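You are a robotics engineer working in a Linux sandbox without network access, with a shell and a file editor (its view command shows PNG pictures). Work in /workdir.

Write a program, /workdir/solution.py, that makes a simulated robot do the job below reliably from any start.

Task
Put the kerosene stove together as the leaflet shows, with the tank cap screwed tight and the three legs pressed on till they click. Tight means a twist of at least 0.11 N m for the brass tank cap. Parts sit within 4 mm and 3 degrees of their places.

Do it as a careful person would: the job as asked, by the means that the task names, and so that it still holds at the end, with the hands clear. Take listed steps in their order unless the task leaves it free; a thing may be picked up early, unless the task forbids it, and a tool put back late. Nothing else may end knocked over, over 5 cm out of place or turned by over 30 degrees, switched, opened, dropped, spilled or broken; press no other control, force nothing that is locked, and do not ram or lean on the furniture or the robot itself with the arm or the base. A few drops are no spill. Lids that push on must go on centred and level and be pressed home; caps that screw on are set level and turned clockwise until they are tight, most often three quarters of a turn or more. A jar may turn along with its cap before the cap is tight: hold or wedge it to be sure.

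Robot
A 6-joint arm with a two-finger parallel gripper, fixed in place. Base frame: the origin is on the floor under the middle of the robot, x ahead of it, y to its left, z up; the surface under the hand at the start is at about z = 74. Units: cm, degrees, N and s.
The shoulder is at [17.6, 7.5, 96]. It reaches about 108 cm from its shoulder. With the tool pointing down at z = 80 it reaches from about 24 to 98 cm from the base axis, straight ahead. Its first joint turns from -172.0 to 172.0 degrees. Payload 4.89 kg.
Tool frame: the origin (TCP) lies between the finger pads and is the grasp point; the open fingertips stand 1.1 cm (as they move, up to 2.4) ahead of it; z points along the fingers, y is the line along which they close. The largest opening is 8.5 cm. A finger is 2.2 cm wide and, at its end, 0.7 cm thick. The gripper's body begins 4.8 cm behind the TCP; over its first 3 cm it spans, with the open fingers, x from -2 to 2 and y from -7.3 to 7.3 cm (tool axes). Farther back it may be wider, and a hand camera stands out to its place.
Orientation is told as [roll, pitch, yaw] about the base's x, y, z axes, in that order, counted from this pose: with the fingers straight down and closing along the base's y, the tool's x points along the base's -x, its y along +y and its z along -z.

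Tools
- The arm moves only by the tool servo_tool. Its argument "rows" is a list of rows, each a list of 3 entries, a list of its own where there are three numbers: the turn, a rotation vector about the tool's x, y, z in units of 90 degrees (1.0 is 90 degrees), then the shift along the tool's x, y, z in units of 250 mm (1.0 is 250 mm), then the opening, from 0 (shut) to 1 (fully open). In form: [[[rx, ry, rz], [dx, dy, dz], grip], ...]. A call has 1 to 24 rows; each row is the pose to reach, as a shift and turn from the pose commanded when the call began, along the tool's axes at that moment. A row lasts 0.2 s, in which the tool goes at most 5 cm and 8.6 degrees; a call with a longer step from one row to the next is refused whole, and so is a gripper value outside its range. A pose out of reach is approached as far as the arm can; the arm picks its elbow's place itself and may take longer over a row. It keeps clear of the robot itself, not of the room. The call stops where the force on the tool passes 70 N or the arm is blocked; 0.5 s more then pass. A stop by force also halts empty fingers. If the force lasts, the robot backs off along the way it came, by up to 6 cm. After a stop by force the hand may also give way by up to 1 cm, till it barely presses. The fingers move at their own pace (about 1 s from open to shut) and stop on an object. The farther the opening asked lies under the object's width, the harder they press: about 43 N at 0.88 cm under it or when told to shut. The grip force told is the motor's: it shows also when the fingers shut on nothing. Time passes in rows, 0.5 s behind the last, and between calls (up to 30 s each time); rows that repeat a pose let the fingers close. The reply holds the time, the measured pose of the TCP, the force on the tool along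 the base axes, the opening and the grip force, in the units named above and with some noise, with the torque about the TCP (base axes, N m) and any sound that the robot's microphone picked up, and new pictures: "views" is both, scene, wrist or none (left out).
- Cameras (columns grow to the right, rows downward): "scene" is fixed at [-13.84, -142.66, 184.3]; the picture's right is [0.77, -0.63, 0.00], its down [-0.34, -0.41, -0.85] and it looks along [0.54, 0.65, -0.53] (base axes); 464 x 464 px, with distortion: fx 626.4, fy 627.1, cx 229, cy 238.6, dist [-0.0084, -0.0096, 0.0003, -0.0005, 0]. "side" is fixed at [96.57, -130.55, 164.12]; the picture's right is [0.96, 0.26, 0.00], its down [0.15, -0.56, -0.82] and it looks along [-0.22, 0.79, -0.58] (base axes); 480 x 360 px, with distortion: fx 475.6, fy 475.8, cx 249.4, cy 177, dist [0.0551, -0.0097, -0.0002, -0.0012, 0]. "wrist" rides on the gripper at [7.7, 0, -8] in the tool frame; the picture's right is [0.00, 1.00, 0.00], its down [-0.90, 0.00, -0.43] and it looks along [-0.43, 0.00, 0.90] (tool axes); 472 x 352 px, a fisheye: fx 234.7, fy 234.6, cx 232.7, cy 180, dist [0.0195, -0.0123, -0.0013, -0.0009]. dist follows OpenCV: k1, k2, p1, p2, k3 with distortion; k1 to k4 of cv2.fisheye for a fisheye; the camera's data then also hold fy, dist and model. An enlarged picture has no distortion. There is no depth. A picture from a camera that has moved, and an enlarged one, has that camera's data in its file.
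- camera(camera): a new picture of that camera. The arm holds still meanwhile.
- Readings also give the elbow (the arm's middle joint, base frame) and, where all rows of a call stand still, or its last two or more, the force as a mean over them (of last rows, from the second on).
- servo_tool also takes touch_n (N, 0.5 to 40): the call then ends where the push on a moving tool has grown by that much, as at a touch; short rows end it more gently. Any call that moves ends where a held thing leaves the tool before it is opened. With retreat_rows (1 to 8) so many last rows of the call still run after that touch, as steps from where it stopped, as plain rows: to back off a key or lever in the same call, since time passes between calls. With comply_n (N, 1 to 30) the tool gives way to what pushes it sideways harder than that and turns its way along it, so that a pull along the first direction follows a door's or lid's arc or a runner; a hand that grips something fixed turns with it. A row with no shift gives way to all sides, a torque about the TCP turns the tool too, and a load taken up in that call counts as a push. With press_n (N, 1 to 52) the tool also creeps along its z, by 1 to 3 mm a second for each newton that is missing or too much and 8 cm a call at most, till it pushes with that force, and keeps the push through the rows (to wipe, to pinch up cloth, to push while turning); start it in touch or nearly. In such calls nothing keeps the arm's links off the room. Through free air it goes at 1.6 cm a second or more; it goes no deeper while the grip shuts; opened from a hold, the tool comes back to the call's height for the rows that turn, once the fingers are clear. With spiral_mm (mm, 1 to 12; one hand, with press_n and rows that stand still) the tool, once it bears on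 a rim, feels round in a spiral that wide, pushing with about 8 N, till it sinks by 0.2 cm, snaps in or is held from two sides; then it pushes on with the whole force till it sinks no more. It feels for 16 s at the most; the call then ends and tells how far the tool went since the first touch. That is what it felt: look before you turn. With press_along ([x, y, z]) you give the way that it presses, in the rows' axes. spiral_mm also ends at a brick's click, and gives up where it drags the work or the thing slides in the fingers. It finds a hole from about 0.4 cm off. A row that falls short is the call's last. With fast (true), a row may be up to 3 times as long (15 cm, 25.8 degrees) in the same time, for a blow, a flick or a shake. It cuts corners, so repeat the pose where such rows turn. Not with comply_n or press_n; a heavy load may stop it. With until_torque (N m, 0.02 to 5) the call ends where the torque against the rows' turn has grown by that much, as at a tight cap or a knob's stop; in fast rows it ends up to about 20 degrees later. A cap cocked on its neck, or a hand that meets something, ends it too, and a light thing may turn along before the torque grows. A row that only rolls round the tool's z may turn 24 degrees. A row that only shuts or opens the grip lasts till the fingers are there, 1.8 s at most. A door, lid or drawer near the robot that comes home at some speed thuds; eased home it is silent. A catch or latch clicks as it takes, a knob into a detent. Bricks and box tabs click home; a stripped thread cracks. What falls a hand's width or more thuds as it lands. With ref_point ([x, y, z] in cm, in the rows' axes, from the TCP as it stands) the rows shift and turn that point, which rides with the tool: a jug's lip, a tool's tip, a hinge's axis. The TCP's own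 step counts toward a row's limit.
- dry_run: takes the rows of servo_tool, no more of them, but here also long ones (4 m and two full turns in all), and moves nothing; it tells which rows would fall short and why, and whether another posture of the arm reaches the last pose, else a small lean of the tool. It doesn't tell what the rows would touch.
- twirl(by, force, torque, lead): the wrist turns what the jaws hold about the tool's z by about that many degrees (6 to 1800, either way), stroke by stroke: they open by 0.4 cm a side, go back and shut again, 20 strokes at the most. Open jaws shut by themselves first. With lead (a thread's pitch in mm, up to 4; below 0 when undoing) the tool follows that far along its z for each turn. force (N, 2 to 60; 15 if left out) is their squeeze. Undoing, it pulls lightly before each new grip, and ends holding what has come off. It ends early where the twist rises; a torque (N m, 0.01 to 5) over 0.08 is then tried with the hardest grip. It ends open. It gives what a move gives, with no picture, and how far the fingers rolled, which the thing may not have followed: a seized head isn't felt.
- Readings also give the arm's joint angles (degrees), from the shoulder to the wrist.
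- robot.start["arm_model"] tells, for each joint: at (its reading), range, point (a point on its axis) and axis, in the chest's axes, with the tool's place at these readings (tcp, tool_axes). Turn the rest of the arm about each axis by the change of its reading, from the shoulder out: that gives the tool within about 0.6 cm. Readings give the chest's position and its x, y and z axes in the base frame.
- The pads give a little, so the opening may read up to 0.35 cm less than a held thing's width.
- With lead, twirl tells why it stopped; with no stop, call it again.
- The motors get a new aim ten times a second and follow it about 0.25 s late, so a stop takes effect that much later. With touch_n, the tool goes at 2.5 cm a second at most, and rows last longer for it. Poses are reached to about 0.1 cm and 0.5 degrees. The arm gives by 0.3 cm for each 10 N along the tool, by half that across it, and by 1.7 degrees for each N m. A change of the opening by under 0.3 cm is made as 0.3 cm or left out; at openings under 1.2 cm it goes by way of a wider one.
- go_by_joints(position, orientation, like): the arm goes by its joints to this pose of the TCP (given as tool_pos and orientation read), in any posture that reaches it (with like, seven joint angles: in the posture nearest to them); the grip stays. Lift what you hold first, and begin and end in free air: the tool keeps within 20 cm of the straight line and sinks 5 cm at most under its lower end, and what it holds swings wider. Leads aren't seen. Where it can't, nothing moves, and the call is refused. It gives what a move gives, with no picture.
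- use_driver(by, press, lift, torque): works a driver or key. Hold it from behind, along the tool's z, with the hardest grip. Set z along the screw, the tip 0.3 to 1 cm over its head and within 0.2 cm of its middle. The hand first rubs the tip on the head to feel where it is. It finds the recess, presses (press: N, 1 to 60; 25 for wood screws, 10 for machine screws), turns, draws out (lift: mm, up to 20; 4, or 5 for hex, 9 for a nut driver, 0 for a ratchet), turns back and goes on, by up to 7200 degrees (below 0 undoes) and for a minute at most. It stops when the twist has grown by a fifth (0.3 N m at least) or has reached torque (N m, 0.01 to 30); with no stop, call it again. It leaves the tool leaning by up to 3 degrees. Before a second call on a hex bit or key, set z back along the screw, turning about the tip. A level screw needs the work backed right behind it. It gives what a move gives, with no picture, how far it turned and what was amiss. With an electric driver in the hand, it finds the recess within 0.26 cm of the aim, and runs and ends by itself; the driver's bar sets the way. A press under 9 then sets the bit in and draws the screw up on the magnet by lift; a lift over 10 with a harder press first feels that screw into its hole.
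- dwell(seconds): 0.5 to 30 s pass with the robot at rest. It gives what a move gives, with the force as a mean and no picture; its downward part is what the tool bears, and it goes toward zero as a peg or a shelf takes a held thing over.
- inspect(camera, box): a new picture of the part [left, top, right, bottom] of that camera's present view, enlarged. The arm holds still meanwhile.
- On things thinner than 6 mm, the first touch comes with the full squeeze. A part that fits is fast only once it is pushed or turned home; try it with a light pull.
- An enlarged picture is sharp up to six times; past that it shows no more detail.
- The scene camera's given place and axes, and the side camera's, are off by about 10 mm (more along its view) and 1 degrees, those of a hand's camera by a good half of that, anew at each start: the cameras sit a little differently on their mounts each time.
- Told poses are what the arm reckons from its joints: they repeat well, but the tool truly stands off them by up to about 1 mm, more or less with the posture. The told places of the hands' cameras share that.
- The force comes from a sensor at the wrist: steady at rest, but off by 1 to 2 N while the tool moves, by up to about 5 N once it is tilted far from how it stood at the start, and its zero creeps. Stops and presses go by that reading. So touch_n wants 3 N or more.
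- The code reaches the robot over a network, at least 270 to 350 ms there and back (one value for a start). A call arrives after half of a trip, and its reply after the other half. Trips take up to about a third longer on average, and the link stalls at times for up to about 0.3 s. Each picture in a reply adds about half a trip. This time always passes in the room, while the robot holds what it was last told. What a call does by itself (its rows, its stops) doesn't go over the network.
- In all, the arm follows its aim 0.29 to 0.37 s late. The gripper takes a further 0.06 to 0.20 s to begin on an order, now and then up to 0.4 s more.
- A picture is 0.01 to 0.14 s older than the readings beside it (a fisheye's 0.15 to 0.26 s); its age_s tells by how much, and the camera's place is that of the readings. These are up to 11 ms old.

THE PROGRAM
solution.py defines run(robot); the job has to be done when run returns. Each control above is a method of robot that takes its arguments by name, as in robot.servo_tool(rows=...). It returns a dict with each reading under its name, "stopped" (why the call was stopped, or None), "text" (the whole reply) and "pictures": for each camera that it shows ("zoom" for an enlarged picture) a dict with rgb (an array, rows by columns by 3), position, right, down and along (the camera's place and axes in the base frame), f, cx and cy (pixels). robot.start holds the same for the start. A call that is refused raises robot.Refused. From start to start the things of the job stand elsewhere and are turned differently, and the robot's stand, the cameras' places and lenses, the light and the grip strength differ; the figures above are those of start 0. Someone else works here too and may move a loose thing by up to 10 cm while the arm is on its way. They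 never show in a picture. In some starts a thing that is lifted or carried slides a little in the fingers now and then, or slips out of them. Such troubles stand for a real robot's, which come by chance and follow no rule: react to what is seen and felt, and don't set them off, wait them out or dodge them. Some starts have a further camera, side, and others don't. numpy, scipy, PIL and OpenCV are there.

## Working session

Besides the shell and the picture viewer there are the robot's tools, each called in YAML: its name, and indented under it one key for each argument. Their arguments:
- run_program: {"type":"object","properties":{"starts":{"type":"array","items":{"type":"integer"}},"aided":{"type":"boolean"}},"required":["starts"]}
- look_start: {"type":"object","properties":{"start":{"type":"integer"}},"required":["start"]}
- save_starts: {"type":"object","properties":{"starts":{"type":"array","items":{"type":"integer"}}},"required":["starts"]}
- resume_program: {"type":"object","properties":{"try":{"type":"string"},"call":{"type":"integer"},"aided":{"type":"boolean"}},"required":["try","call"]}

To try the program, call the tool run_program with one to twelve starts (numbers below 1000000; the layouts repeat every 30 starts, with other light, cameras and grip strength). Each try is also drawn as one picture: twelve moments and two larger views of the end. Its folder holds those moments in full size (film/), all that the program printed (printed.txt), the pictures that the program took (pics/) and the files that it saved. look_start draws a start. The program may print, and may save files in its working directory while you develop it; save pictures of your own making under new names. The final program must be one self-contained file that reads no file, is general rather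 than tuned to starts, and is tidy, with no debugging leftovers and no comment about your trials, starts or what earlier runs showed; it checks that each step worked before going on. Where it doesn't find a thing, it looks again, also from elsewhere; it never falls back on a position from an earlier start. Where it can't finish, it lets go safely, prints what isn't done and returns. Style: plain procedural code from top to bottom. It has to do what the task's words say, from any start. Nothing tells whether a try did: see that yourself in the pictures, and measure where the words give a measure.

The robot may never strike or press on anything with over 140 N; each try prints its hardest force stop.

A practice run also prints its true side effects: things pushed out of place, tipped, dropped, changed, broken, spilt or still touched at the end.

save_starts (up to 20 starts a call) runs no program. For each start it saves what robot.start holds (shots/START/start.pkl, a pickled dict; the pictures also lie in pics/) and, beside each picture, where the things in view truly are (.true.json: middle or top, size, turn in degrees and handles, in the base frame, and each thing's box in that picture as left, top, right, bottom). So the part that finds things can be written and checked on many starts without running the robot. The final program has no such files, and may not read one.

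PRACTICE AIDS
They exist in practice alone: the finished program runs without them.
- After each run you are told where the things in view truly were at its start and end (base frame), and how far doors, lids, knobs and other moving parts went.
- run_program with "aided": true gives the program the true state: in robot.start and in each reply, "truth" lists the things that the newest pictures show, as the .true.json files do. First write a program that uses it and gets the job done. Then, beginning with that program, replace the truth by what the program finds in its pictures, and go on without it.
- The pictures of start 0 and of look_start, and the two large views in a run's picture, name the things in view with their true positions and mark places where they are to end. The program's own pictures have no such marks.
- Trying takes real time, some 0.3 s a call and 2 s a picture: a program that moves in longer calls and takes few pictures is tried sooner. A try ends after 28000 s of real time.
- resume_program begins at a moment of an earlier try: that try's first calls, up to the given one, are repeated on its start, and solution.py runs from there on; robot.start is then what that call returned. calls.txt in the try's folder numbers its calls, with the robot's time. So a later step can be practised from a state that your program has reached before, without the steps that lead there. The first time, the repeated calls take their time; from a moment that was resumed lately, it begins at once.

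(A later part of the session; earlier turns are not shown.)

```bash
cd /workdir; cat > dev/summ2.py <<'E'
import json,pickle,glob,numpy as np,cv2
ims=[];ims2=[];ims3=[]
for s in range(30):
    d=pickle.load(open(f'shots/{s}/start.pkl','rb'))
    th={}
    for f in sorted(glob.glob(f'shots/{s}/pics/*.true.json')):
        for t in json.load(open(f))['things']:
            th[(t['name'],tuple(t['centre']))]=t
    print(s,' | '.join(f"{t['name'].split()[0][:4]}{t['name'].split()[-1][:4]} {t['centre'][0]:.0f},{t['centre'][1]:.0f},{t['yaw']:.0f}" for t in th.values()))
    print('     ',sorted(set((t['name'],tuple(t['size']),tuple(t['foot_top_z'])) for t in th.values())) if s<1 else hash(tuple(sorted(set((t['name'],tuple(t['size']),tuple(t['foot_top_z'])) for t in th.values() if t['name']!='peg board')))), [ (k,p['rgb'].shape,p['f']) for k,p in d['pictures'].items()])
    ims.append(cv2.resize(d['pictures']['scene']['rgb'],(320,320),interpolation=cv2.INTER_AREA))
    ims2.append(cv2.resize(d['pictures']['side']['rgb'],(320,240),interpolation=cv2.INTER_AREA))
    ims3.append(cv2.resize(d['pictures']['wrist']['rgb'],(320,240),interpolation=cv2.INTER_AREA))
for n,i in (('scene',ims),('side',ims2),('wrist',ims3)):
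    cv2.imwrite(f'dev/all_{n}.png',np.vstack([np.hstack(i[r*6:r*6+6]) for r in range(5)])[...,::-1])
E
python3 dev/summ2.py
```

```text
0 stovtank 75,-5,-90 | narrslee 60,-25,-99 | wideslee 74,-57,2 | heatjack 95,-55,40 | flamspre 52,-9,-94 | stovring 83,26,-71 | pansupp 83,-30,-50 | brascap 52,-0,138 | stovleg 63,24,-113 | stovleg 61,19,-113 | stovleg 59,14,-113
      [('brass tank cap', (2.9, 2.9, 1.5), (74.0, 75.5)), ('flame spreader', (7.4, 7.4, 2.2), (74.0, 76.2)), ('heat jacket', (12.6, 12.6, 9.8), (74.0, 83.8)), ('narrow flame sleeve', (7.2, 7.2, 6.6), (74.0, 80.6)), ('pan support', (18.8, 18.8, 3.2), (74.0, 77.2)), ('stove leg', (1.9, 1.9, 14.4), (75.4, 89.8)), ('stove tank', (25.0, 25.0, 10.2), (74.0, 84.2)), ('stove top ring', (24.4, 24.4, 1.7), (74.0, 75.7)), ('wide flame sleeve', (10.2, 10.2, 8.2), (74.0, 82.2))] [('scene', (464, 464, 3), 626.4), ('wrist', (352, 472, 3), 234.7), ('side', (360, 480, 3), 475.6)]
1 stovtank 70,0,-90 | narrslee 55,-32,-87 | wideslee 50,-46,128 | heatjack 81,-49,155 | flamspre 49,-12,-52 | stovring 77,31,-76 | pansupp 79,-24,-45 | brascap 55,46,81 | stovleg 53,30,-93 | stovleg 53,24,-93 | stovleg 52,18,-93
      4181721101077950892 [('scene', (464, 464, 3), 424.8), ('wrist', (352, 472, 3), 234.7), ('side', (360, 480, 3), 488.5)]
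2 stovtank 75,-15,-90 | narrslee 56,-39,-143 | wideslee 70,-59,152 | heatjack 92,-64,176 | flamspre 53,-16,10 | stovring 83,16,-75 | pansupp 80,-38,-67 | brascap 56,14,-110 | stovleg 64,17,-88 | stovleg 64,11,-88 | stovleg 64,5,-88 | pegboar 64,11,-88
      4181721101077950892 [('scene', (464, 464, 3), 439.5), ('wrist', (352, 472, 3), 234.7), ('side', (360, 480, 3), 488.5)]
3 stovtank 75,0,-90 | narrslee 66,-28,-87 | wideslee 55,-45,29 | heatjack 84,-47,173 | flamspre 47,-14,148 | stovring 84,32,-83 | pansupp 83,-26,100 | brascap 61,42,-48 | stovleg 52,28,-73 | stovleg 54,23,-73 | stovleg 55,17,-73 | pegboar 54,23,-73
      4181721101077950892 [('scene', (464, 464, 3), 518.8), ('wrist', (352, 472, 3), 234.7), ('side', (360, 480, 3), 475.9)]
4 stovtank 70,-5,-90 | narrslee 55,-32,-8 | wideslee 62,-54,-160 | heatjack 79,-52,-108 | flamspre 46,-5,34 | stovring 81,27,-80 | pansupp 79,-28,-45 | brascap 52,46,73 | stovleg 59,25,-93 | stovleg 59,20,-93 | stovleg 58,14,-93 | pegboar 59,20,-93
      4181721101077950892 [('scene', (464, 464, 3), 626.4), ('wrist', (352, 472, 3), 234.7), ('side', (360, 480, 3), 350.5)]
5 stovtank 75,0,-90 | narrslee 65,-29,-92 | wideslee 57,-43,81 | heatjack 100,-48,-32 | flamspre 64,-18,-92 | stovring 84,34,-68 | pansupp 84,-24,-45 | brascap 63,41,81 | stovleg 62,29,-125 | stovleg 59,24,-125 | stovleg 56,19,-125 | pegboar 59,24,-125
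      4181721101077950892 [('scene', (464, 464, 3), 479.0), ('wrist', (352, 472, 3), 234.7), ('side', (360, 480, 3), 488.5)]
6 stovtank 65,-5,-90 | narrslee 45,-38,-148 | wideslee 50,-55,26 | heatjack 74,-56,65 | flamspre 53,-24,-73 | stovring 70,27,-79 | pansupp 74,-28,-45 | brascap 67,47,102 | stovleg 48,26,-93 | stovleg 47,20,-93 | stovleg 47,14,-93
      4181721101077950892 [('scene', (464, 464, 3), 458.5), ('wrist', (352, 472, 3), 234.7), ('side', (360, 480, 3), 382.2)]
7 stovtank 65,-10,-90 | narrslee 50,-40,-92 | wideslee 53,-58,-146 | heatjack 79,-60,30 | flamspre 47,-29,108 | stovring 69,21,-74 | pansupp 74,-34,-45 | brascap 48,38,157 | stovleg 42,21,-76 | stovleg 43,15,-76 | stovleg 44,10,-76
      4181721101077950892 [('scene', (464, 464, 3), 467.9), ('wrist', (352, 472, 3), 234.7), ('side', (360, 480, 3), 369.0)]
8 stovtank 70,-5,-90 | narrslee 59,-26,-87 | wideslee 66,-51,68 | heatjack 88,-53,144 | flamspre 41,-21,81 | stovring 76,25,-87 | pansupp 79,-28,-45 | brascap 38,14,97 | stovleg 60,28,-90 | stovleg 60,22,-90 | stovleg 60,17,-90
      4181721101077950892 [('scene', (464, 464, 3), 517.2), ('wrist', (352, 472, 3), 234.7), ('side', (360, 480, 3), 488.5)]
9 stovtank 70,-5,-90 | narrslee 60,-34,-89 | wideslee 47,-36,3 | heatjack 76,-51,-97 | flamspre 52,-16,-99 | stovring 80,26,-76 | pansupp 79,-28,-45 | brascap 50,25,-105 | stovleg 59,27,-88 | stovleg 59,21,-88 | stovleg 59,16,-88 | pegboar 59,21,-88
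      4181721101077950892 [('scene', (464, 464, 3), 544.2), ('wrist', (352, 472, 3), 234.7), ('side', (360, 480, 3), 488.5)]
10 stovtank 70,5,-90 | narrslee 52,-24,175 | wideslee 57,-43,-149 | heatjack 89,-44,-94 | flamspre 43,1,-87 | stovring 78,34,-70 | pansupp 77,-20,-46 | brascap 62,54,62 | stovleg 50,31,-121 | stovleg 47,26,-121 | stovleg 44,21,-121 | pegboar 47,26,-121
      4181721101077950892 [('scene', (464, 464, 3), 344.9), ('wrist', (352, 472, 3), 234.7), ('side', (360, 480, 3), 488.5)]
11 stovtank 70,-10,-90 | narrslee 49,-10,-155 | wideslee 54,-48,81 | heatjack 74,-58,151 | flamspre 49,-25,50 | stovring 74,32,-81 | pansupp 79,-34,-45 | brascap 48,34,178 | stovleg 52,18,-119 | stovleg 49,13,-119 | stovleg 46,8,-119
      4181721101077950892 [('scene', (464, 464, 3), 513.4), ('wrist', (352, 472, 3), 234.7), ('side', (360, 480, 3), 488.5)]
12 stovtank 65,5,-90 | narrslee 54,-29,-91 | wideslee 43,-32,174 | heatjack 72,-43,-106 | flamspre 38,-3,-41 | stovring 75,37,-71 | pansupp 74,-19,-37 | brascap 36,41,-155 | stovleg 44,34,-58 | stovleg 47,29,-58 | stovleg 50,24,-58 | pegboar 47,29,-58
      4181721101077950892 [('scene', (464, 464, 3), 412.2), ('wrist', (352, 472, 3), 234.7), ('side', (360, 480, 3), 488.5)]
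13 stovtank 74,-12,-101 | narrslee 42,-42,-69 | wideslee 50,-60,-20 | heatjack 71,-65,84 | flamspre 49,-9,-40 | stovring 78,22,90 | pansupp 76,-40,-66 | brascap 44,2,81 | stovleg 60,18,-90 | stovleg 60,12,-90 | stovleg 60,7,-90 | pegboar 60,12,-90
      4181721101077950892 [('scene', (464, 464, 3), 418.3), ('wrist', (352, 472, 3), 234.7), ('side', (360, 480, 3), 488.5)]
14 stovtank 67,-1,-90 | narrslee 52,-29,-173 | wideslee 59,-56,6 | heatjack 78,-53,74 | flamspre 46,-7,-13 | stovring 73,37,7 | pansupp 73,-29,-50 | brascap 42,16,166 | stovleg 52,30,-90 | stovleg 52,24,-90 | stovleg 52,18,-90 | pegboar 52,24,-90
      4181721101077950892 [('scene', (464, 464, 3), 540.2), ('wrist', (352, 472, 3), 234.7), ('side', (360, 480, 3), 280.6)]
15 stovtank 75,0,-90 | narrslee 54,-40,52 | wideslee 70,-44,-102 | heatjack 91,-49,88 | flamspre 56,-27,-20 | stovring 83,29,-70 | pansupp 84,-24,-45 | brascap 57,14,127 | stovleg 64,33,-90 | stovleg 64,28,-90 | stovleg 64,22,-90 | pegboar 64,28,-90
      4181721101077950892 [('scene', (464, 464, 3), 439.9), ('wrist', (352, 472, 3), 234.7), ('side', (360, 480, 3), 488.5)]
16 stovtank 73,-3,-86 | narrslee 59,-40,-101 | wideslee 62,-58,-47 | heatjack 82,-50,-91 | flamspre 54,-2,-177 | stovring 84,35,167 | pansupp 79,-28,-45 | brascap 45,10,108 | stovleg 60,28,-90 | stovleg 60,22,-90 | stovleg 60,17,-90 | pegboar 60,22,-90
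      4181721101077950892 [('scene', (464, 464, 3), 363.9), ('wrist', (352, 472, 3), 234.7), ('side', (360, 480, 3), 488.5)]
17 stovtank 70,5,-90 | narrslee 60,-16,173 | wideslee 51,-32,0 | heatjack 72,-44,-171 | flamspre 51,-4,178 | stovring 75,36,-75 | pansupp 79,-18,-45 | brascap 56,46,-125 | stovleg 45,33,-58 | stovleg 48,28,-58 | stovleg 51,23,-58 | pegboar 48,28,-58
      4181721101077950892 [('scene', (464, 464, 3), 420.0), ('wrist', (352, 472, 3), 234.7), ('side', (360, 480, 3), 488.5)]
18 stovtank 65,-10,-90 | narrslee 54,-40,136 | wideslee 68,-57,36 | heatjack 85,-58,95 | flamspre 42,-7,-41 | stovring 74,21,-71 | pansupp 74,-34,-45 | brascap 39,3,-134 | stovleg 54,23,-90 | stovleg 54,18,-90 | stovleg 54,12,-90
      4181721101077950892 [('scene', (464, 464, 3), 622.6), ('wrist', (352, 472, 3), 234.7), ('side', (360, 480, 3), 265.8)]
19 stovtank 66,-6,-87 | narrslee 52,-34,75 | wideslee 46,-60,116 | heatjack 72,-60,92 | flamspre 44,-14,-37 | stovring 83,29,6 | pansupp 72,-35,-33 | brascap 53,38,-71 | stovleg 47,14,-112 | stovleg 44,9,-112 | stovleg 42,4,-112 | pegboar 44,9,-112
      4181721101077950892 [('scene', (464, 464, 3), 573.6), ('wrist', (352, 472, 3), 234.7), ('side', (360, 480, 3), 488.5)]
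20 stovtank 70,0,-90 | narrslee 46,-21,-81 | wideslee 54,-50,174 | heatjack 76,-51,-106 | flamspre 50,4,-115 | stovring 78,33,-72 | pansupp 79,-24,-45 | brascap 56,39,69 | stovleg 44,26,-61 | stovleg 46,21,-61 | stovleg 49,16,-61
      4181721101077950892 [('scene', (464, 464, 3), 626.4), ('wrist', (352, 472, 3), 234.7), ('side', (360, 480, 3), 316.5)]
21 stovtank 70,8,-92 | narrslee 52,-23,-113 | wideslee 65,-44,177 | heatjack 84,-44,-68 | flamspre 50,-6,-43 | stovring 86,45,25 | pansupp 75,-20,-39 | brascap 67,49,67 | stovleg 51,39,-82 | stovleg 52,34,-82 | stovleg 53,28,-82
      4181721101077950892 [('scene', (464, 464, 3), 424.5), ('wrist', (352, 472, 3), 234.7), ('side', (360, 480, 3), 488.5)]
22 stovtank 70,-5,-90 | narrslee 46,-38,-128 | wideslee 65,-55,-102 | heatjack 89,-54,148 | flamspre 50,-17,114 | stovring 75,27,-73 | pansupp 79,-28,-45 | brascap 50,1,8 | stovleg 54,30,-86 | stovleg 54,24,-86 | stovleg 55,18,-86 | pegboar 54,24,-86
      4181721101077950892 [('scene', (464, 464, 3), 358.4), ('wrist', (352, 472, 3), 234.7), ('side', (360, 480, 3), 488.5)]
23 stovtank 72,0,-93 | narrslee 50,-22,145 | wideslee 59,-44,-74 | heatjack 80,-53,-71 | flamspre 48,5,-137 | stovring 81,37,-10 | pansupp 75,-26,0 | brascap 81,18,67 | stovleg 55,32,-86 | stovleg 56,26,-86 | stovleg 56,20,-86 | pegboar 56,26,-86
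      4181721101077950892 [('scene', (464, 464, 3), 454.8), ('wrist', (352, 472, 3), 234.7), ('side', (360, 480, 3), 487.1)]
24 stovtank 66,-14,-84 | narrslee 51,-46,-64 | wideslee 47,-67,-71 | heatjack 82,-64,122 | flamspre 36,-23,4 | stovring 76,27,171 | pansupp 72,-43,103 | brascap 41,-11,-15 | stovleg 56,19,-94 | stovleg 56,13,-94 | stovleg 56,8,-94 | pegboar 56,13,-94
      4181721101077950892 [('scene', (464, 464, 3), 507.7), ('wrist', (352, 472, 3), 234.7), ('side', (360, 480, 3), 488.5)]
25 stovtank 65,5,-90 | narrslee 44,-25,79 | wideslee 48,-39,-171 | heatjack 73,-44,-8 | flamspre 40,-8,104 | stovring 64,37,-82 | pansupp 74,-18,-45 | brascap 45,45,108 | stovleg 43,26,-100 | stovleg 42,20,-100 | stovleg 41,14,-100 | pegboar 42,20,-100 | stovleaf 95,1,-90
      5616282548593530131 [('scene', (464, 464, 3), 515.1), ('wrist', (352, 472, 3), 234.7), ('side', (360, 480, 3), 488.5)]
26 stovtank 75,0,-90 | narrslee 57,-36,22 | wideslee 55,-49,-105 | heatjack 97,-47,-93 | flamspre 52,-1,-135 | stovring 84,33,-86 | pansupp 82,-24,-50 | brascap 65,46,160 | stovleg 59,30,-105 | stovleg 57,25,-105 | stovleg 56,19,-105
      4181721101077950892 [('scene', (464, 464, 3), 626.4), ('wrist', (352, 472, 3), 234.7), ('side', (360, 480, 3), 488.5)]
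27 stovtank 74,1,-94 | narrslee 58,-31,121 | wideslee 50,-43,90 | heatjack 73,-52,62 | flamspre 48,-14,2 | stovring 74,34,87 | pansupp 79,-24,-45 | brascap 54,34,-119 | stovleg 47,24,-55 | stovleg 50,20,-55 | stovleg 54,15,-55 | pegboar 50,20,-55
      4181721101077950892 [('scene', (464, 464, 3), 510.1), ('wrist', (352, 472, 3), 234.7), ('side', (360, 480, 3), 473.8)]
28 stovtank 70,-5,-90 | narrslee 59,-38,28 | wideslee 50,-50,177 | heatjack 84,-57,-60 | flamspre 39,-13,140 | stovring 79,28,-73 | pansupp 79,-28,-45 | brascap 49,8,94 | stovleg 60,28,-90 | stovleg 60,22,-90 | stovleg 60,17,-90
      4181721101077950892 [('scene', (464, 464, 3), 468.2), ('wrist', (352, 472, 3), 234.7), ('side', (360, 480, 3), 488.5)]
29 stovtank 65,0,-90 | narrslee 35,-19,166 | wideslee 46,-44,149 | heatjack 74,-52,114 | flamspre 52,-24,-64 | stovring 74,31,-52 | pansupp 74,-24,-45 | brascap 64,52,-134 | stovleg 51,29,-109 | stovleg 50,24,-109 | stovleg 48,18,-109 | pegboar 50,24,-109
      4181721101077950892 [('scene', (464, 464, 3), 498.4), ('wrist', (352, 472, 3), 234.7), ('side', (360, 480, 3), 420.2)]
```

View /workdir/dev/all_scene.png

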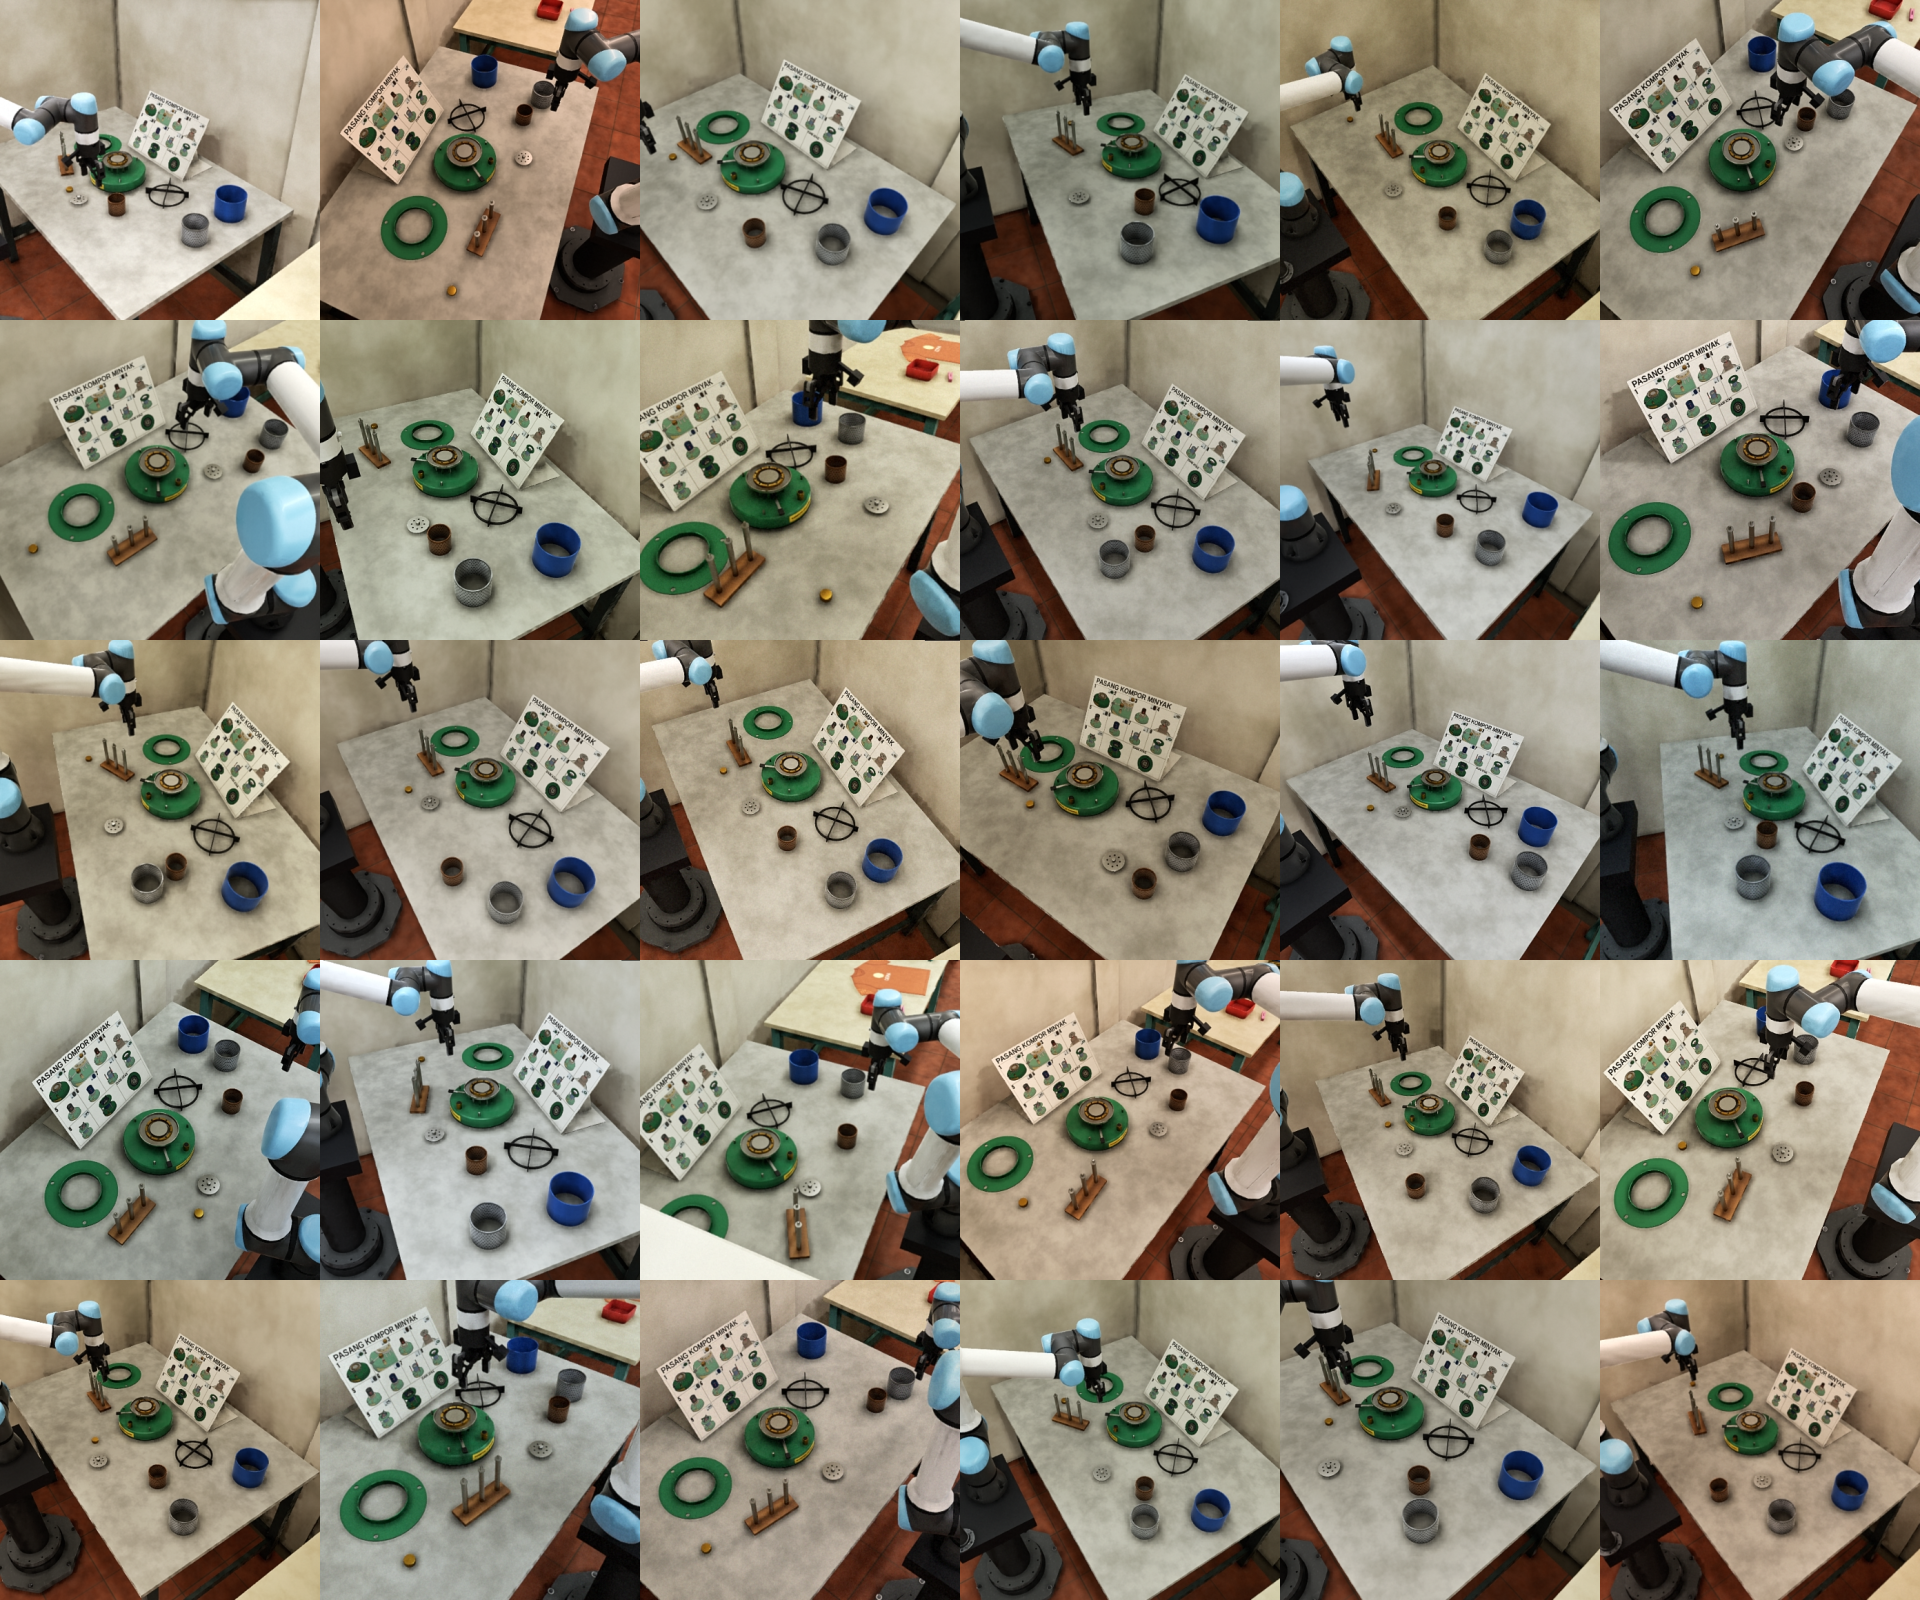

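```bash
cd /workdir; cat > solution.py <<'E'
import numpy as np, cv2, pickle
from scipy.spatial.transform import Rotation as Rot
R0=np.diag([-1.,1,-1])
def run(robot):
    print([m for m in dir(robot) if not m.startswith('_')])
    print(robot.start.keys())
    print(robot.start.get('truth'))
    p=robot.start['pictures']['scene']['rgb']
    cv2.imwrite('s.png',p[...,::-1])
    for box in ([0,10,230,240],[10,50,100,140],[60,30,150,120],[110,20,200,110],[25,100,115,190],[80,80,170,170],[130,60,220,150],[40,140,130,230],[100,120,190,210],[140,100,230,190],[100,170,250,320]):
        r=robot.inspect(camera='scene',box=box)
        print(r['text'],{k:(v if k!='rgb' else v.shape) for k,v in r['pictures']['zoom'].items()})
E
python3 -c "
import pickle,cv2
d=pickle.load(open('shots/25/start.pkl','rb'))
cv2.imwrite('dev/t.png',cv2.resize(d['pictures']['scene']['rgb'][...,::-1],None,fx=2,fy=2))"
```

```text
(no output)
```

look_start:
  start: 25

```text
time: 0.0
tool_pos: [55.75, 5.83, 103.32]
orientation: [0.0, 0.0, 0.0]
contact_force: [0.0, 0.0, 0.0]
wrist_torque: [0.0, 0.0, 0.0]
opening: 8.51
finger_force: 0.0
joint angles: [-8.8, 0.8, 0.0, 105.4, 106.3, 90.0, -8.8]
elbow: [6.71, 0.59, 138.5]
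chest position: [-0.0, 0.01, 95.99]
chest axes: [[1.0, 0.0, 0.0], [0.0, 1.0, 0.0], [0.0, 0.0, 1.0]]
pictures: runs/003_start25/pics/000_scene.png, runs/003_start25/pics/000_wrist.png, runs/003_start25/pics/000_side.png
```

View /workdir/runs/003_start25/pics/000_scene.png

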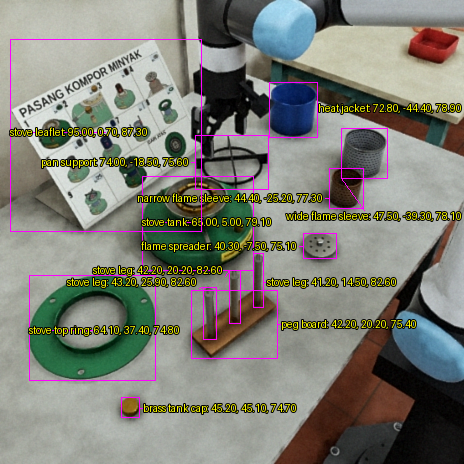

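run_program:
  starts: [25]
  aided: true

```text
start 25: the program ran to its end; ended at 5 s after 11 calls; force stops 0; side effects: none; picture: runs/004_start25/film.png
truly, at the start (base frame, cm): stove tank middle [65.0, 5.0, 79.1], turned -90.0 degrees; narrow flame sleeve middle [44.4, -25.2, 77.3], turned 79.0 degrees; wide flame sleeve middle [47.5, -39.3, 78.1], turned -171.0 degrees; heat jacket middle [72.8, -44.4, 78.9], turned -8.0 degrees; flame spreader middle [40.3, -7.5, 75.1], turned 104.0 degrees; stove top ring middle [64.1, 37.4, 74.8], turned -82.0 degrees; pan support middle [74.0, -18.5, 75.6], turned -45.0 degrees; brass tank cap middle [45.2, 45.1, 74.7], turned 108.0 degrees; stove leg middle [43.2, 25.9, 82.6], turned -100.0 degrees; stove leg middle [42.2, 20.2, 82.6], turned -100.0 degrees; stove leg middle [41.2, 14.5, 82.6], turned -100.0 degrees; peg board middle [42.2, 20.2, 75.4], turned -100.0 degrees; stove leaflet middle [95.0, 0.7, 87.3], turned -90.0 degrees
truly, at the end (base frame, cm): stove tank middle [65.0, 5.0, 79.1], turned -90.0 degrees; narrow flame sleeve middle [44.4, -25.2, 77.3], turned 79.0 degrees; wide flame sleeve middle [47.5, -39.3, 78.1], turned -171.0 degrees; heat jacket middle [72.8, -44.4, 78.9], turned -8.0 degrees; flame spreader middle [40.3, -7.5, 75.1], turned 104.0 degrees; stove top ring middle [64.1, 37.4, 74.8], turned -82.0 degrees; pan support middle [74.0, -18.5, 75.6], turned -45.0 degrees; brass tank cap middle [45.2, 45.1, 74.7], turned 108.0 degrees; stove leg middle [43.2, 25.9, 82.6], turned -100.0 degrees; stove leg middle [42.2, 20.2, 82.6], turned -100.0 degrees; stove leg middle [41.2, 14.5, 82.6], turned -100.0 degrees; peg board middle [42.2, 20.2, 75.4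], turned -100.0 degrees; stove leaflet middle [95.0, 0.7, 87.3], turned -90.0 degrees
: 2640.5, 'cx': 868.7, 'cy': 1071.7, 'age_s': 0.085, 'rgb': (464, 464, 3)}
5.13 times; it has an f, cx and cy of its own {'position': array([  6.01,  65.17, 156.85]), 'right': array([-0.7763, -0.6304,  0.    ]), 'down': array([-0.4473,  0.5509, -0.7046]), 'along': array([ 0.4441, -0.547 , -0.7096]), 'f': 2642.9, 'cx': 612.1, 'cy': 1123.5, 'age_s': 0.081, 'rgb': (464, 464, 3)}
5.14 times; it has an f, cx and cy of its own {'position': array([  6.01,  65.17, 156.85]), 'right': array([-0.7763, -0.6304,  0.    ]), 'down': array([-0.4473,  0.5509, -0.7046]), 'along': array([ 0.4441, -0.547 , -0.7096]), 'f': 2645.4, 'cx': 1049.5, 'cy': 713.1, 'age_s': 0.078, 'rgb': (464, 464, 3)}
5.15 times; it has an f, cx and cy of its own {'position': array([  6.01,  65.17, 156.85]), 'right': array([-0.7763, -0.6304,  0.    ]), 'down': array([-0.4473,  0.5509, -0.7046]), 'along': array([ 0.4441, -0.547 , -0.7096]), 'f': 2650.4, 'cx': 767.6, 'cy': 816.9, 'age_s': 0.084, 'rgb': (464, 464, 3)}
5.15 times; it has an f, cx and cy of its own {'position': array([  6.01,  65.17, 156.85]), 'right': array([-0.7763, -0.6304,  0.    ]), 'down': array([-0.4473,  0.5509, -0.7046]), 'along': array([ 0.4441, -0.547 , -0.7096]), 'f': 2650.4, 'cx': 509.9, 'cy': 919.7, 'age_s': 0.09, 'rgb': (464, 464, 3)}
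5.14 times; it has an f, cx and cy of its own {'position': array([  6.01,  65.17, 156.85]), 'right': array([-0.7763, -0.6304,  0.    ]), 'down': array([-0.4473,  0.5509, -0.7046]), 'along': array([ 0.4441, -0.547 , -0.7096]), 'f': 2647.9, 'cx': 972.8, 'cy': 507.5, 'age_s': 0.076, 'rgb': (464, 464, 3)}
5.15 times; it has an f, cx and cy of its own {'position': array([  6.01,  65.17, 156.85]), 'right': array([-0.7763, -0.6304,  0.    ]), 'down': array([-0.4473,  0.5509, -0.7046]), 'along': array([ 0.4441, -0.547 , -0.7096]), 'f': 2650.4, 'cx': 664.3, 'cy': 610.6, 'age_s': 0.082, 'rgb': (464, 464, 3)}
5.15 times; it has an f, cx and cy of its own {'position': array([  6.01,  65.17, 156.85]), 'right': array([-0.7763, -0.6304,  0.    ]), 'down': array([-0.4473,  0.5509, -0.7046]), 'along': array([ 0.4441, -0.547 , -0.7096]), 'f': 2652.8, 'cx': 458.7, 'cy': 713.9, 'age_s': 0.098, 'rgb': (464, 464, 3)}
3.09 times; it has an f, cx and cy of its own {'position': array([  6.01,  65.17, 156.85]), 'right': array([-0.7763, -0.6304,  0.    ]), 'down': array([-0.4473,  0.5509, -0.7046]), 'along': array([ 0.4441, -0.547 , -0.7096]), 'f': 1592.9, 'cx': 399.0, 'cy': 212.2, 'age_s': 0.071, 'rgb': (464, 464, 3)}
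```

```bash
cd /workdir; ls -R runs/004_start25; head -c 5000 runs/004_start25/printed.txt; cat runs/004_start25/calls.txt; cd runs/004_start25/pics; python3 -c "
import cv2,glob,numpy as np
f=sorted(glob.glob('*zoom.png'));print(f)
i=[cv2.imread(x) for x in f]
cv2.imwrite('/workdir/dev/t.png',np.vstack([np.hstack(i[1+3*r:4+3*r]) for r in range(3)]))
cv2.imwrite('/workdir/dev/t2.png',np.hstack([i[0],i[-1]]))"
```

```text
runs/004_start25:
calls.txt
film
film.png
pics
printed.txt
s.png
solution.py

runs/004_start25/film:
00_0s.png
01_0s.png
02_0s.png
03_0s.png
04_0s.png
05_0s.png
06_5s.png
07_5s.png
08_5s.png
09_5s.png
10_5s.png
11_5s.png

runs/004_start25/pics:
000_scene.json
000_scene.png
000_side.json
000_side.png
000_wrist.json
000_wrist.png
001_zoom.json
001_zoom.png
002_zoom.json
002_zoom.png
003_zoom.json
003_zoom.png
004_zoom.json
004_zoom.png
005_zoom.json
005_zoom.png
006_zoom.json
006_zoom.png
007_zoom.json
007_zoom.png
008_zoom.json
008_zoom.png
009_zoom.json
009_zoom.png
010_zoom.json
010_zoom.png
011_zoom.json
011_zoom.png
['Refused', 'start']
dict_keys(['stopped', 'text', 'time', 'tool_pos', 'orientation', 'contact_force', 'wrist_torque', 'opening', 'finger_force', 'joint angles', 'elbow', 'chest position', 'chest axes', 'truth', 'pictures', 'arm_model'])
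[{'name': 'stove tank', 'centre': [65.0, 5.0, 79.1], 'size': [25.0, 25.0, 10.2], 'yaw': -90.0, 'tilt': 0, 'foot_top_z': [74.0, 84.2]}, {'name': 'narrow flame sleeve', 'centre': [44.4, -25.2, 77.3], 'size': [7.2, 7.2, 6.6], 'yaw': 79.0, 'tilt': 0, 'foot_top_z': [74.0, 80.6]}, {'name': 'wide flame sleeve', 'centre': [47.5, -39.3, 78.1], 'size': [10.2, 10.2, 8.2], 'yaw': -171.0, 'tilt': 0, 'foot_top_z': [74.0, 82.2]}, {'name': 'heat jacket', 'centre': [72.8, -44.4, 78.9], 'size': [12.6, 12.6, 9.8], 'yaw': -8.0, 'tilt': 0, 'foot_top_z': [74.0, 83.8]}, {'name': 'flame spreader', 'centre': [40.3, -7.5, 75.1], 'size': [7.4, 7.4, 2.2], 'yaw': 104.0, 'tilt': 0, 'foot_top_z': [74.0, 76.2]}, {'name': 'stove top ring', 'centre': [64.1, 37.4, 74.8], 'size': [24.4, 24.4, 1.7], 'yaw': -82.0, 'tilt': 0, 'foot_top_z': [74.0, 75.7]}, {'name': 'pan support', 'centre': [74.0, -18.5, 75.6], 'size': [18.8, 18.8, 3.2], 'yaw': -45.0, 'tilt': 0, 'foot_top_z': [74.0, 77.2]}, {'name': 'brass tank cap', 'centre': [45.2, 45.1, 74.7], 'size': [2.9, 2.9, 1.5], 'yaw': 108.0, 'tilt': 0, 'foot_top_z': [74.0, 75.5]}, {'name': 'stove leg', 'centre': [43.2, 25.9, 82.6], 'size': [1.9, 1.9, 14.4], 'yaw': -100.0, 'tilt': 0, 'foot_top_z': [75.4, 89.8]}, {'name': 'stove leg', 'centre': [42.2, 20.2, 82.6], 'size': [1.9, 1.9, 14.4], 'yaw': -100.0, 'tilt': 0, 'foot_top_z': [75.4, 89.8]}, {'name': 'stove leg', 'centre': [41.2, 14.5, 82.6], 'size': [1.9, 1.9, 14.4], 'yaw': -100.0, 'tilt': 0, 'foot_top_z': [75.4, 89.8]}, {'name': 'peg board', 'centre': [42.2, 20.2, 75.4], 'size': [17.0, 6.0, 2.8], 'yaw': -100.0, 'tilt': 0, 'foot_top_z': [74.0, 76.8]}, {'name': 'stove leaflet', 'centre': [95.0, 0.7, 87.3], 'size': [42.0, 19.3, 26.5], 'yaw': -90.0, 'tilt': 0, 'foot_top_z': [74.0, 100.5]}]
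2.01 times; it has an f, cx and cy of its own {'position': array([  6.01,  65.17, 156.85]), 'right': array([-0.7763, -0.6304,  0.    ]), 'down': array([-0.4473,  0.5509, -0.7046]), 'along': array([ 0.4441, -0.547 , -0.7096]), 'f': 1034.3, 'cx': 461.7, 'cy': 460.9, 'age_s': 0.083, 'rgb': (464, 464, 3)}
5.12 times; it has an f, cx and cy of its own {'position': array([  6.01,  65.17, 156.85]), 'right': array([-0.7763, -0.6304,  0.    ]), 'down': array([-0.4473,  0.5509, -0.7046]), 'along': array([ 0.4441, -0.547 , -0.7096]), 'f': 2638.0, 'cx': 1124.9, 'cy': 968.5, 'age_s': 0.079, 'rgb': (464, 464, 3)}
5.13 times; it has an f, cx and cy of its own {'position': array([  6.01,  65.17, 156.85]), 'right': array([-0.7763, -0.6304,  0.    ]), 'down': array([-0.4473,  0.5509, -0.7046]), 'along': array([ 0.4441, -0.547 , -0.7096]), 'f': 2640.5, 'cx': 868.7, 'cy': 1071.7, 'age_s': 0.085, 'rgb': (464, 464, 3)}
5.13 times; it has an f, cx and cy of its own {'position': array([  6.01,  65.17, 156.85]), 'right': array([-0.7763, -0.6304,  0.    ]), 'down': array([-0.4473,  0.5509, -0.7046]), 'along': array([ 0.4441, -0.547 , -0.7096]), 'f': 2642.9, 'cx': 612.1, 'cy': 1123.5, 'age_s': 0.081, 'rgb': (464, 464, 3)}
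5.14 times; it has an f, cx and cy of its own {'position': array([  6.01,  65.17, 156.85]), 'right': array([-0.7763, -0.6304,  0.    ]), 'down': array([-0.4473,  0.5509, -0.7046]), 'along': array([ 0.4441, -0.547 , -0.7096]), 'f': 2645.4, 'cx': 1049.5, 'cy': 713.1, 'age_s': 0.078, 'rgb': (464, 464, 3)}
5.15 times; it has an f, cx and cy of its own {'position': array([  6.01,  65.17, 156.85]), 'right': array([-0.7763, -0.6304,  0.    ]), 'down': array([-0.4473,  0.5509, -0.7046]), 'along': array([ 0.4441, -0.547 , -0.7096]), 'f': 2650.4, 'cx': 767.6, 'cy': 816.9, 'age_s': 0.084, 'rgb': (464, 464, 3)}
5.15 times; it has an f, cx and cy of its own {'position': array([  6.01,  65.17, 156.85]), 'right': array([-0.7763, -0.6304,  0.    ]), 'down': array([-0.4473,  0.5509, -0.7046]), 'along': array([ 0.4441, -0.547 , -0.7096]), 'f': 2650.4, 'cx': 509.9, 'cy': 919.7, 'age_s': 0.09, 'rgb': (464, 464, 3)}
5.14 times; it has an f, cx and cy of its own {'position': array([  6.01,  65.17, 156.85]), 'right': array([-0.7763, -0.6304,  0.    ]), 'down': array([-0.4473,  0.5509, -0.7046]), 'along': array([ 0.4441, -0.547 , -0.7096]), 'f': 2647.9, 'cx': 972.8, 'cy': 507.5, 'age_s': 0.076, 'rgb': (464, 464, 3)}
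5.15 times; it has an f, cx and cy of its own {'position': array([  6.01,  65.17, 156.85]), 'right': array([-0.7763, -0.6304,  0.    ]), 'down': array([-0.4473,  0.5509, -0.7046]), 'along': array([ 0.4441, -0.547 , -0.7096]), 'f': 2650.4, 'cx': 664.3, 'cy': 610.6, 'age_s': 0.082, 'rgb': (464, 464, 3)}
5.15 times; it has an f, cx and cy of its own {'position': array([  6.01,  65.17, 156.85]), 'right': array([-0.7763, -0.6304,  0.    ]), 'down': array([-0.4473,  0.5509, -0.7046]), 'along': array([ 0.4441, -0.547 , -0.7096]), 'f': 2652.8, 'cx': 458.7, 'cy': 713.1 0.2 s inspect
2 0.6 s inspect
3 1.1 s inspect
4 1.5 s inspect
5 1.9 s inspect
6 2.4 s inspect
7 2.8 s inspect
8 3.2 s inspect
9 3.6 s inspect
10 4.1 s inspect
11 4.5 s inspect
['001_zoom.png', '002_zoom.png', '003_zoom.png', '004_zoom.png', '005_zoom.png', '006_zoom.png', '007_zoom.png', '008_zoom.png', '009_zoom.png', '010_zoom.png', '011_zoom.png']
```

View /workdir/dev/t.png

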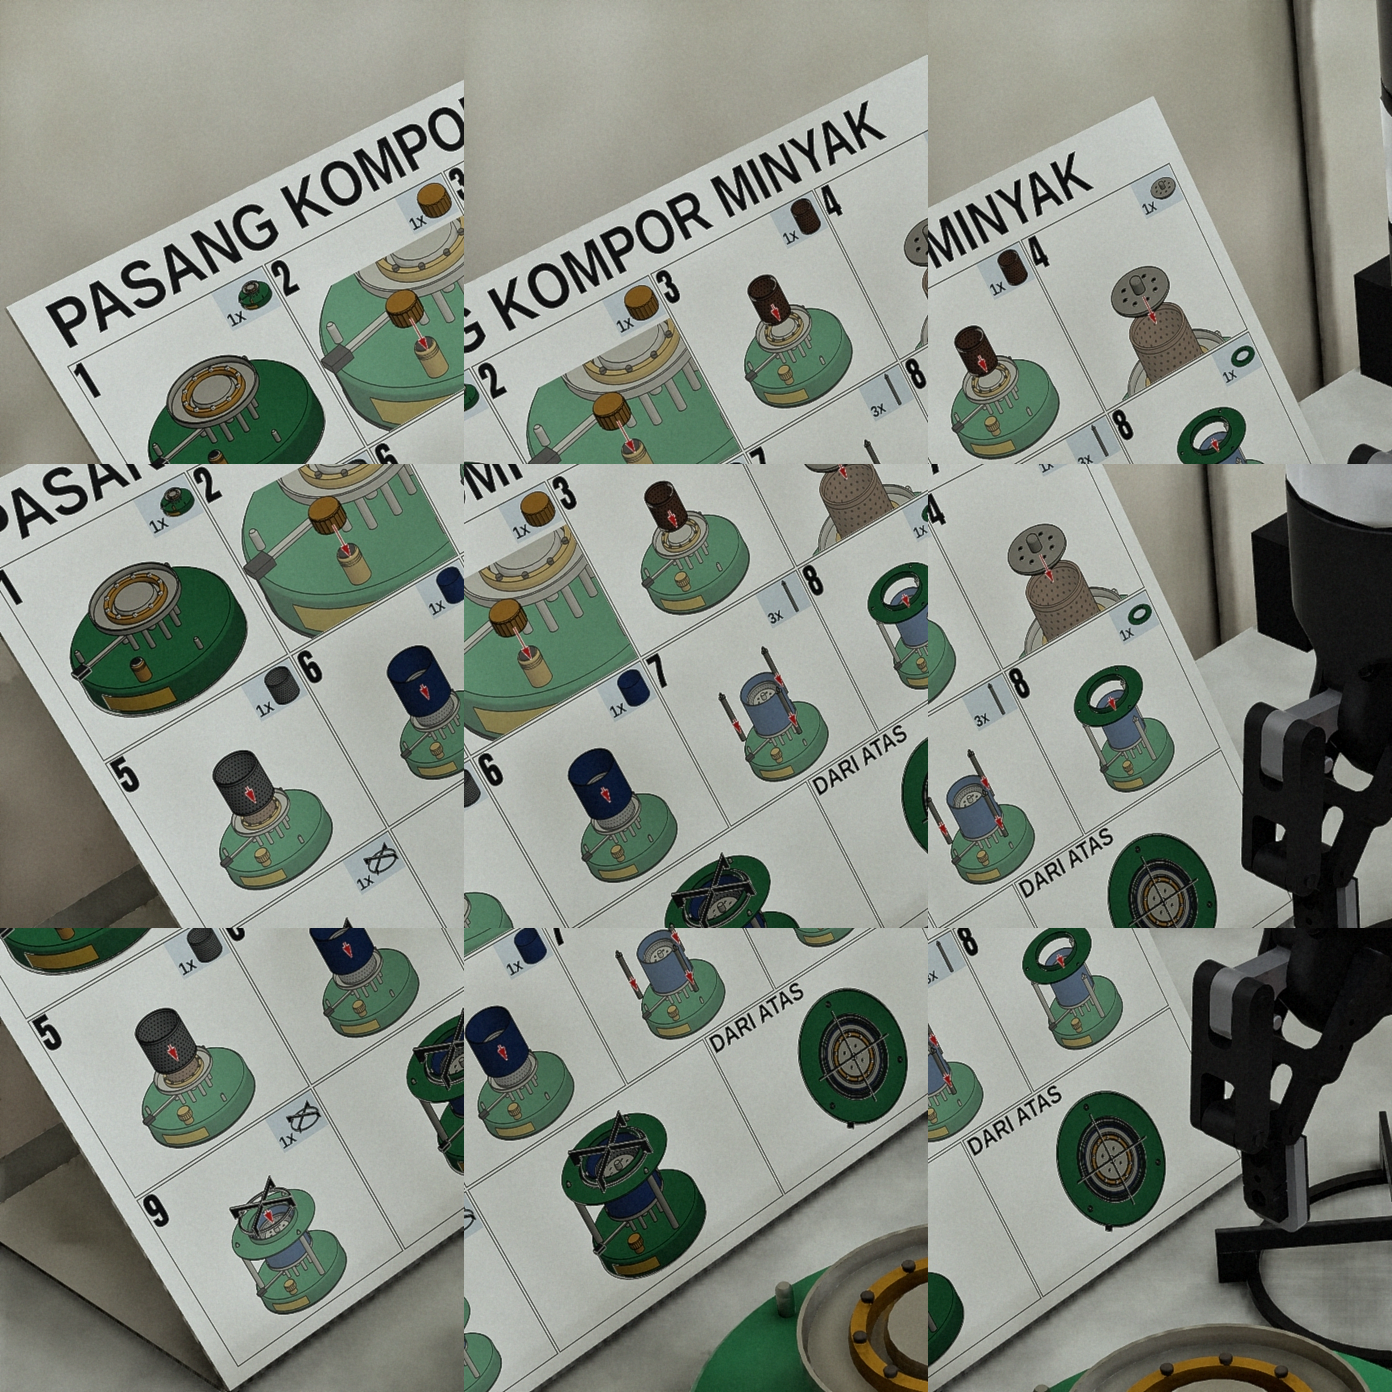

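View /workdir/dev/t2.png

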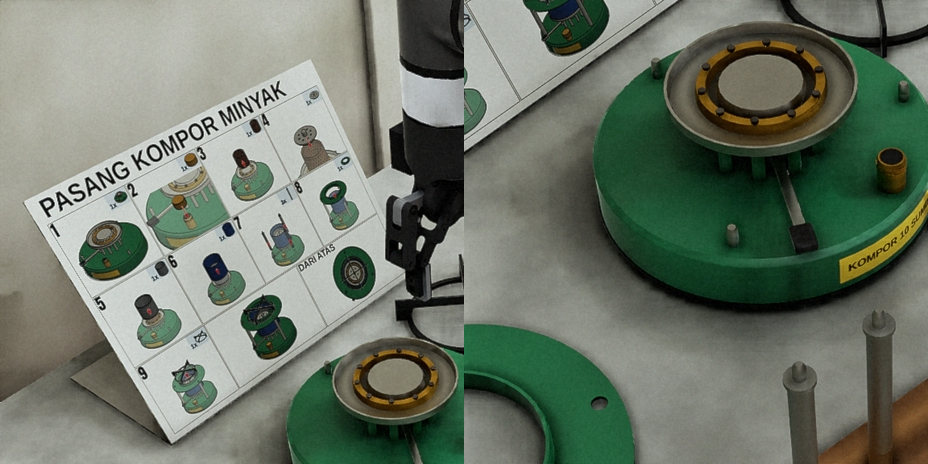

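```bash
cd /workdir; cat > dev/lib0.py <<'E'
import numpy as np, cv2, pickle, time
from scipy.spatial.transform import Rotation as Rot
R0=np.diag([-1.,1,-1])
S={}
LOG=[]
def ori(yaw,pitch=0,roll=0):
    return Rot.from_euler('z',yaw,degrees=True).as_matrix()@Rot.from_euler('xy',[roll,pitch],degrees=True).as_matrix()@R0
def note(r):
    if 'tool_pos' in r:
        S['p']=np.array(r['tool_pos'],float); S['R']=Rot.from_euler('xyz',r['orientation'],degrees=True).as_matrix()@R0; S['r']=r
    if r.get('truth'): S['truth']=r['truth']
    return r
def init(robot):
    S['robot']=robot; S['g']=1.0; note(robot.start)
def move(p=None,R=None,g=None,step=4.5,astep=8.0,hold=0,show=False,**kw):
    p=S['p'] if p is None else np.array(p,float); R=S['R'] if R is None else R
    if g is not None: S['g']=g
    while True:
        d=S['R'].T@(p-S['p']); w=Rot.from_matrix(S['R'].T@R).as_rotvec(degrees=True)
        n=max(1,int(np.ceil(max(np.linalg.norm(d)/step,np.linalg.norm(w)/astep))))
        m=min(n,24-hold)
        rows=[[list(w*k/n/90),list(d*k/n/25),S['g']] for k in range(1,m+1)]
        rows+=[rows[-1]]*hold
        r=note(S['robot'].servo_tool(rows=rows,**kw))
        if show or r['stopped']: print('move',np.round(p,2),r['text'].replace('\n','; '))
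        if m==n or r['stopped']: return r
def T(name,i=0):
    return [t for t in S['robot'].start['truth'] if t['name']==name][i]
def project(c,P):
    q=(np.atleast_2d(P)-c['position'])@np.array([c['right'],c['down'],c['along']]).T
    if c.get('model')=='fisheye':
        r=np.hypot(q[:,0],q[:,1])+1e-9; t=np.arctan2(r,q[:,2]); k=c['dist']
        td=t*(1+k[0]*t**2+k[1]*t**4+k[2]*t**6+k[3]*t**8); x=q[:,0]/r*td; y=q[:,1]/r*td
    else:
        x=q[:,0]/q[:,2]; y=q[:,1]/q[:,2]
    return np.c_[x*c['f']+c['cx'],y*c.get('fy',c['f'])+c['cy']]
def pic(name,cam='wrist'):
    r=note(S['robot'].camera(camera=cam)); c=r['pictures'][cam]; S['pic_'+cam]=c
    LOG.append((name,c,S['p'],S['R'])); return c
def zoom(name,P,rad,cam='wrist'):
    c=S['pic_'+cam]; u=project(c,P)[0]; h=rad*c['f']/np.linalg.norm(np.array(P)-c['position'])
    H,W=c['rgb'].shape[:2]
    box=[int(max(0,u[0]-h*W/H)),int(max(0,u[1]-h)),int(min(W,u[0]+h*W/H)),int(min(H,u[1]+h))]
    r=S['robot'].inspect(camera=cam,box=box); z=r['pictures']['zoom']
    print(name,box,r['text'],{k:(v if k!='rgb' else v.shape) for k,v in z.items()})
    LOG.append((name,z,S['p'],S['R'])); return z
def save():
    pickle.dump(LOG,open('log.pkl','wb'))
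def aim(P,yaw,dist,pitch=0):
    "tool pose at which the wrist camera looks at P from dist"
    R=ori(yaw,pitch); a=R@np.array([-0.43,0,0.903]); c=np.array(P)-a*dist
    return c-R@np.array([7.7,0,-8]),R
E
cat > dev/e1.py <<'E'
def run(robot):
    init(robot)
    t=np.array(T('stove tank')['centre'])
    move(S['p']*[1,1,0]+[0,0,108])
    for yaw in (0,70,-70):
        P=np.r_[t[:2],81]
        move(*aim(P,yaw,30),show=True)
        pic(f'tank{yaw}'); zoom(f'tankz{yaw}',P,13); zoom(f'burner{yaw}',P+[0,0,2.5],6.5)
    P=np.r_[t[:2],81]
    move(*aim(P,0,30,25.5),show=True)
    pic(f'tanktop'); zoom(f'tanktopz',P,13); zoom(f'burnertop',P+[0,0,2.5],6.5)
    for n,rad in (('narrow flame sleeve',6),('wide flame sleeve',8),('heat jacket',9),('flame spreader',5),('pan support',11),('stove top ring',13),('brass tank cap',3),('stove leg',9)):
        P=np.array(T(n)['centre'])
        for yaw,pitch in ((0,0),(50,25.5)):
            p,R=aim(P,yaw,28 if n!='stove leg' else 33,pitch)
            move(S['p']*[1,1,0]+[0,0,104]); move(np.r_[p[:2],104],R); move(p,R)
            pic(n); zoom(n+'z',P,rad)
    save()
E
cat dev/lib0.py dev/e1.py > solution.py
```

```text
(no output)
```

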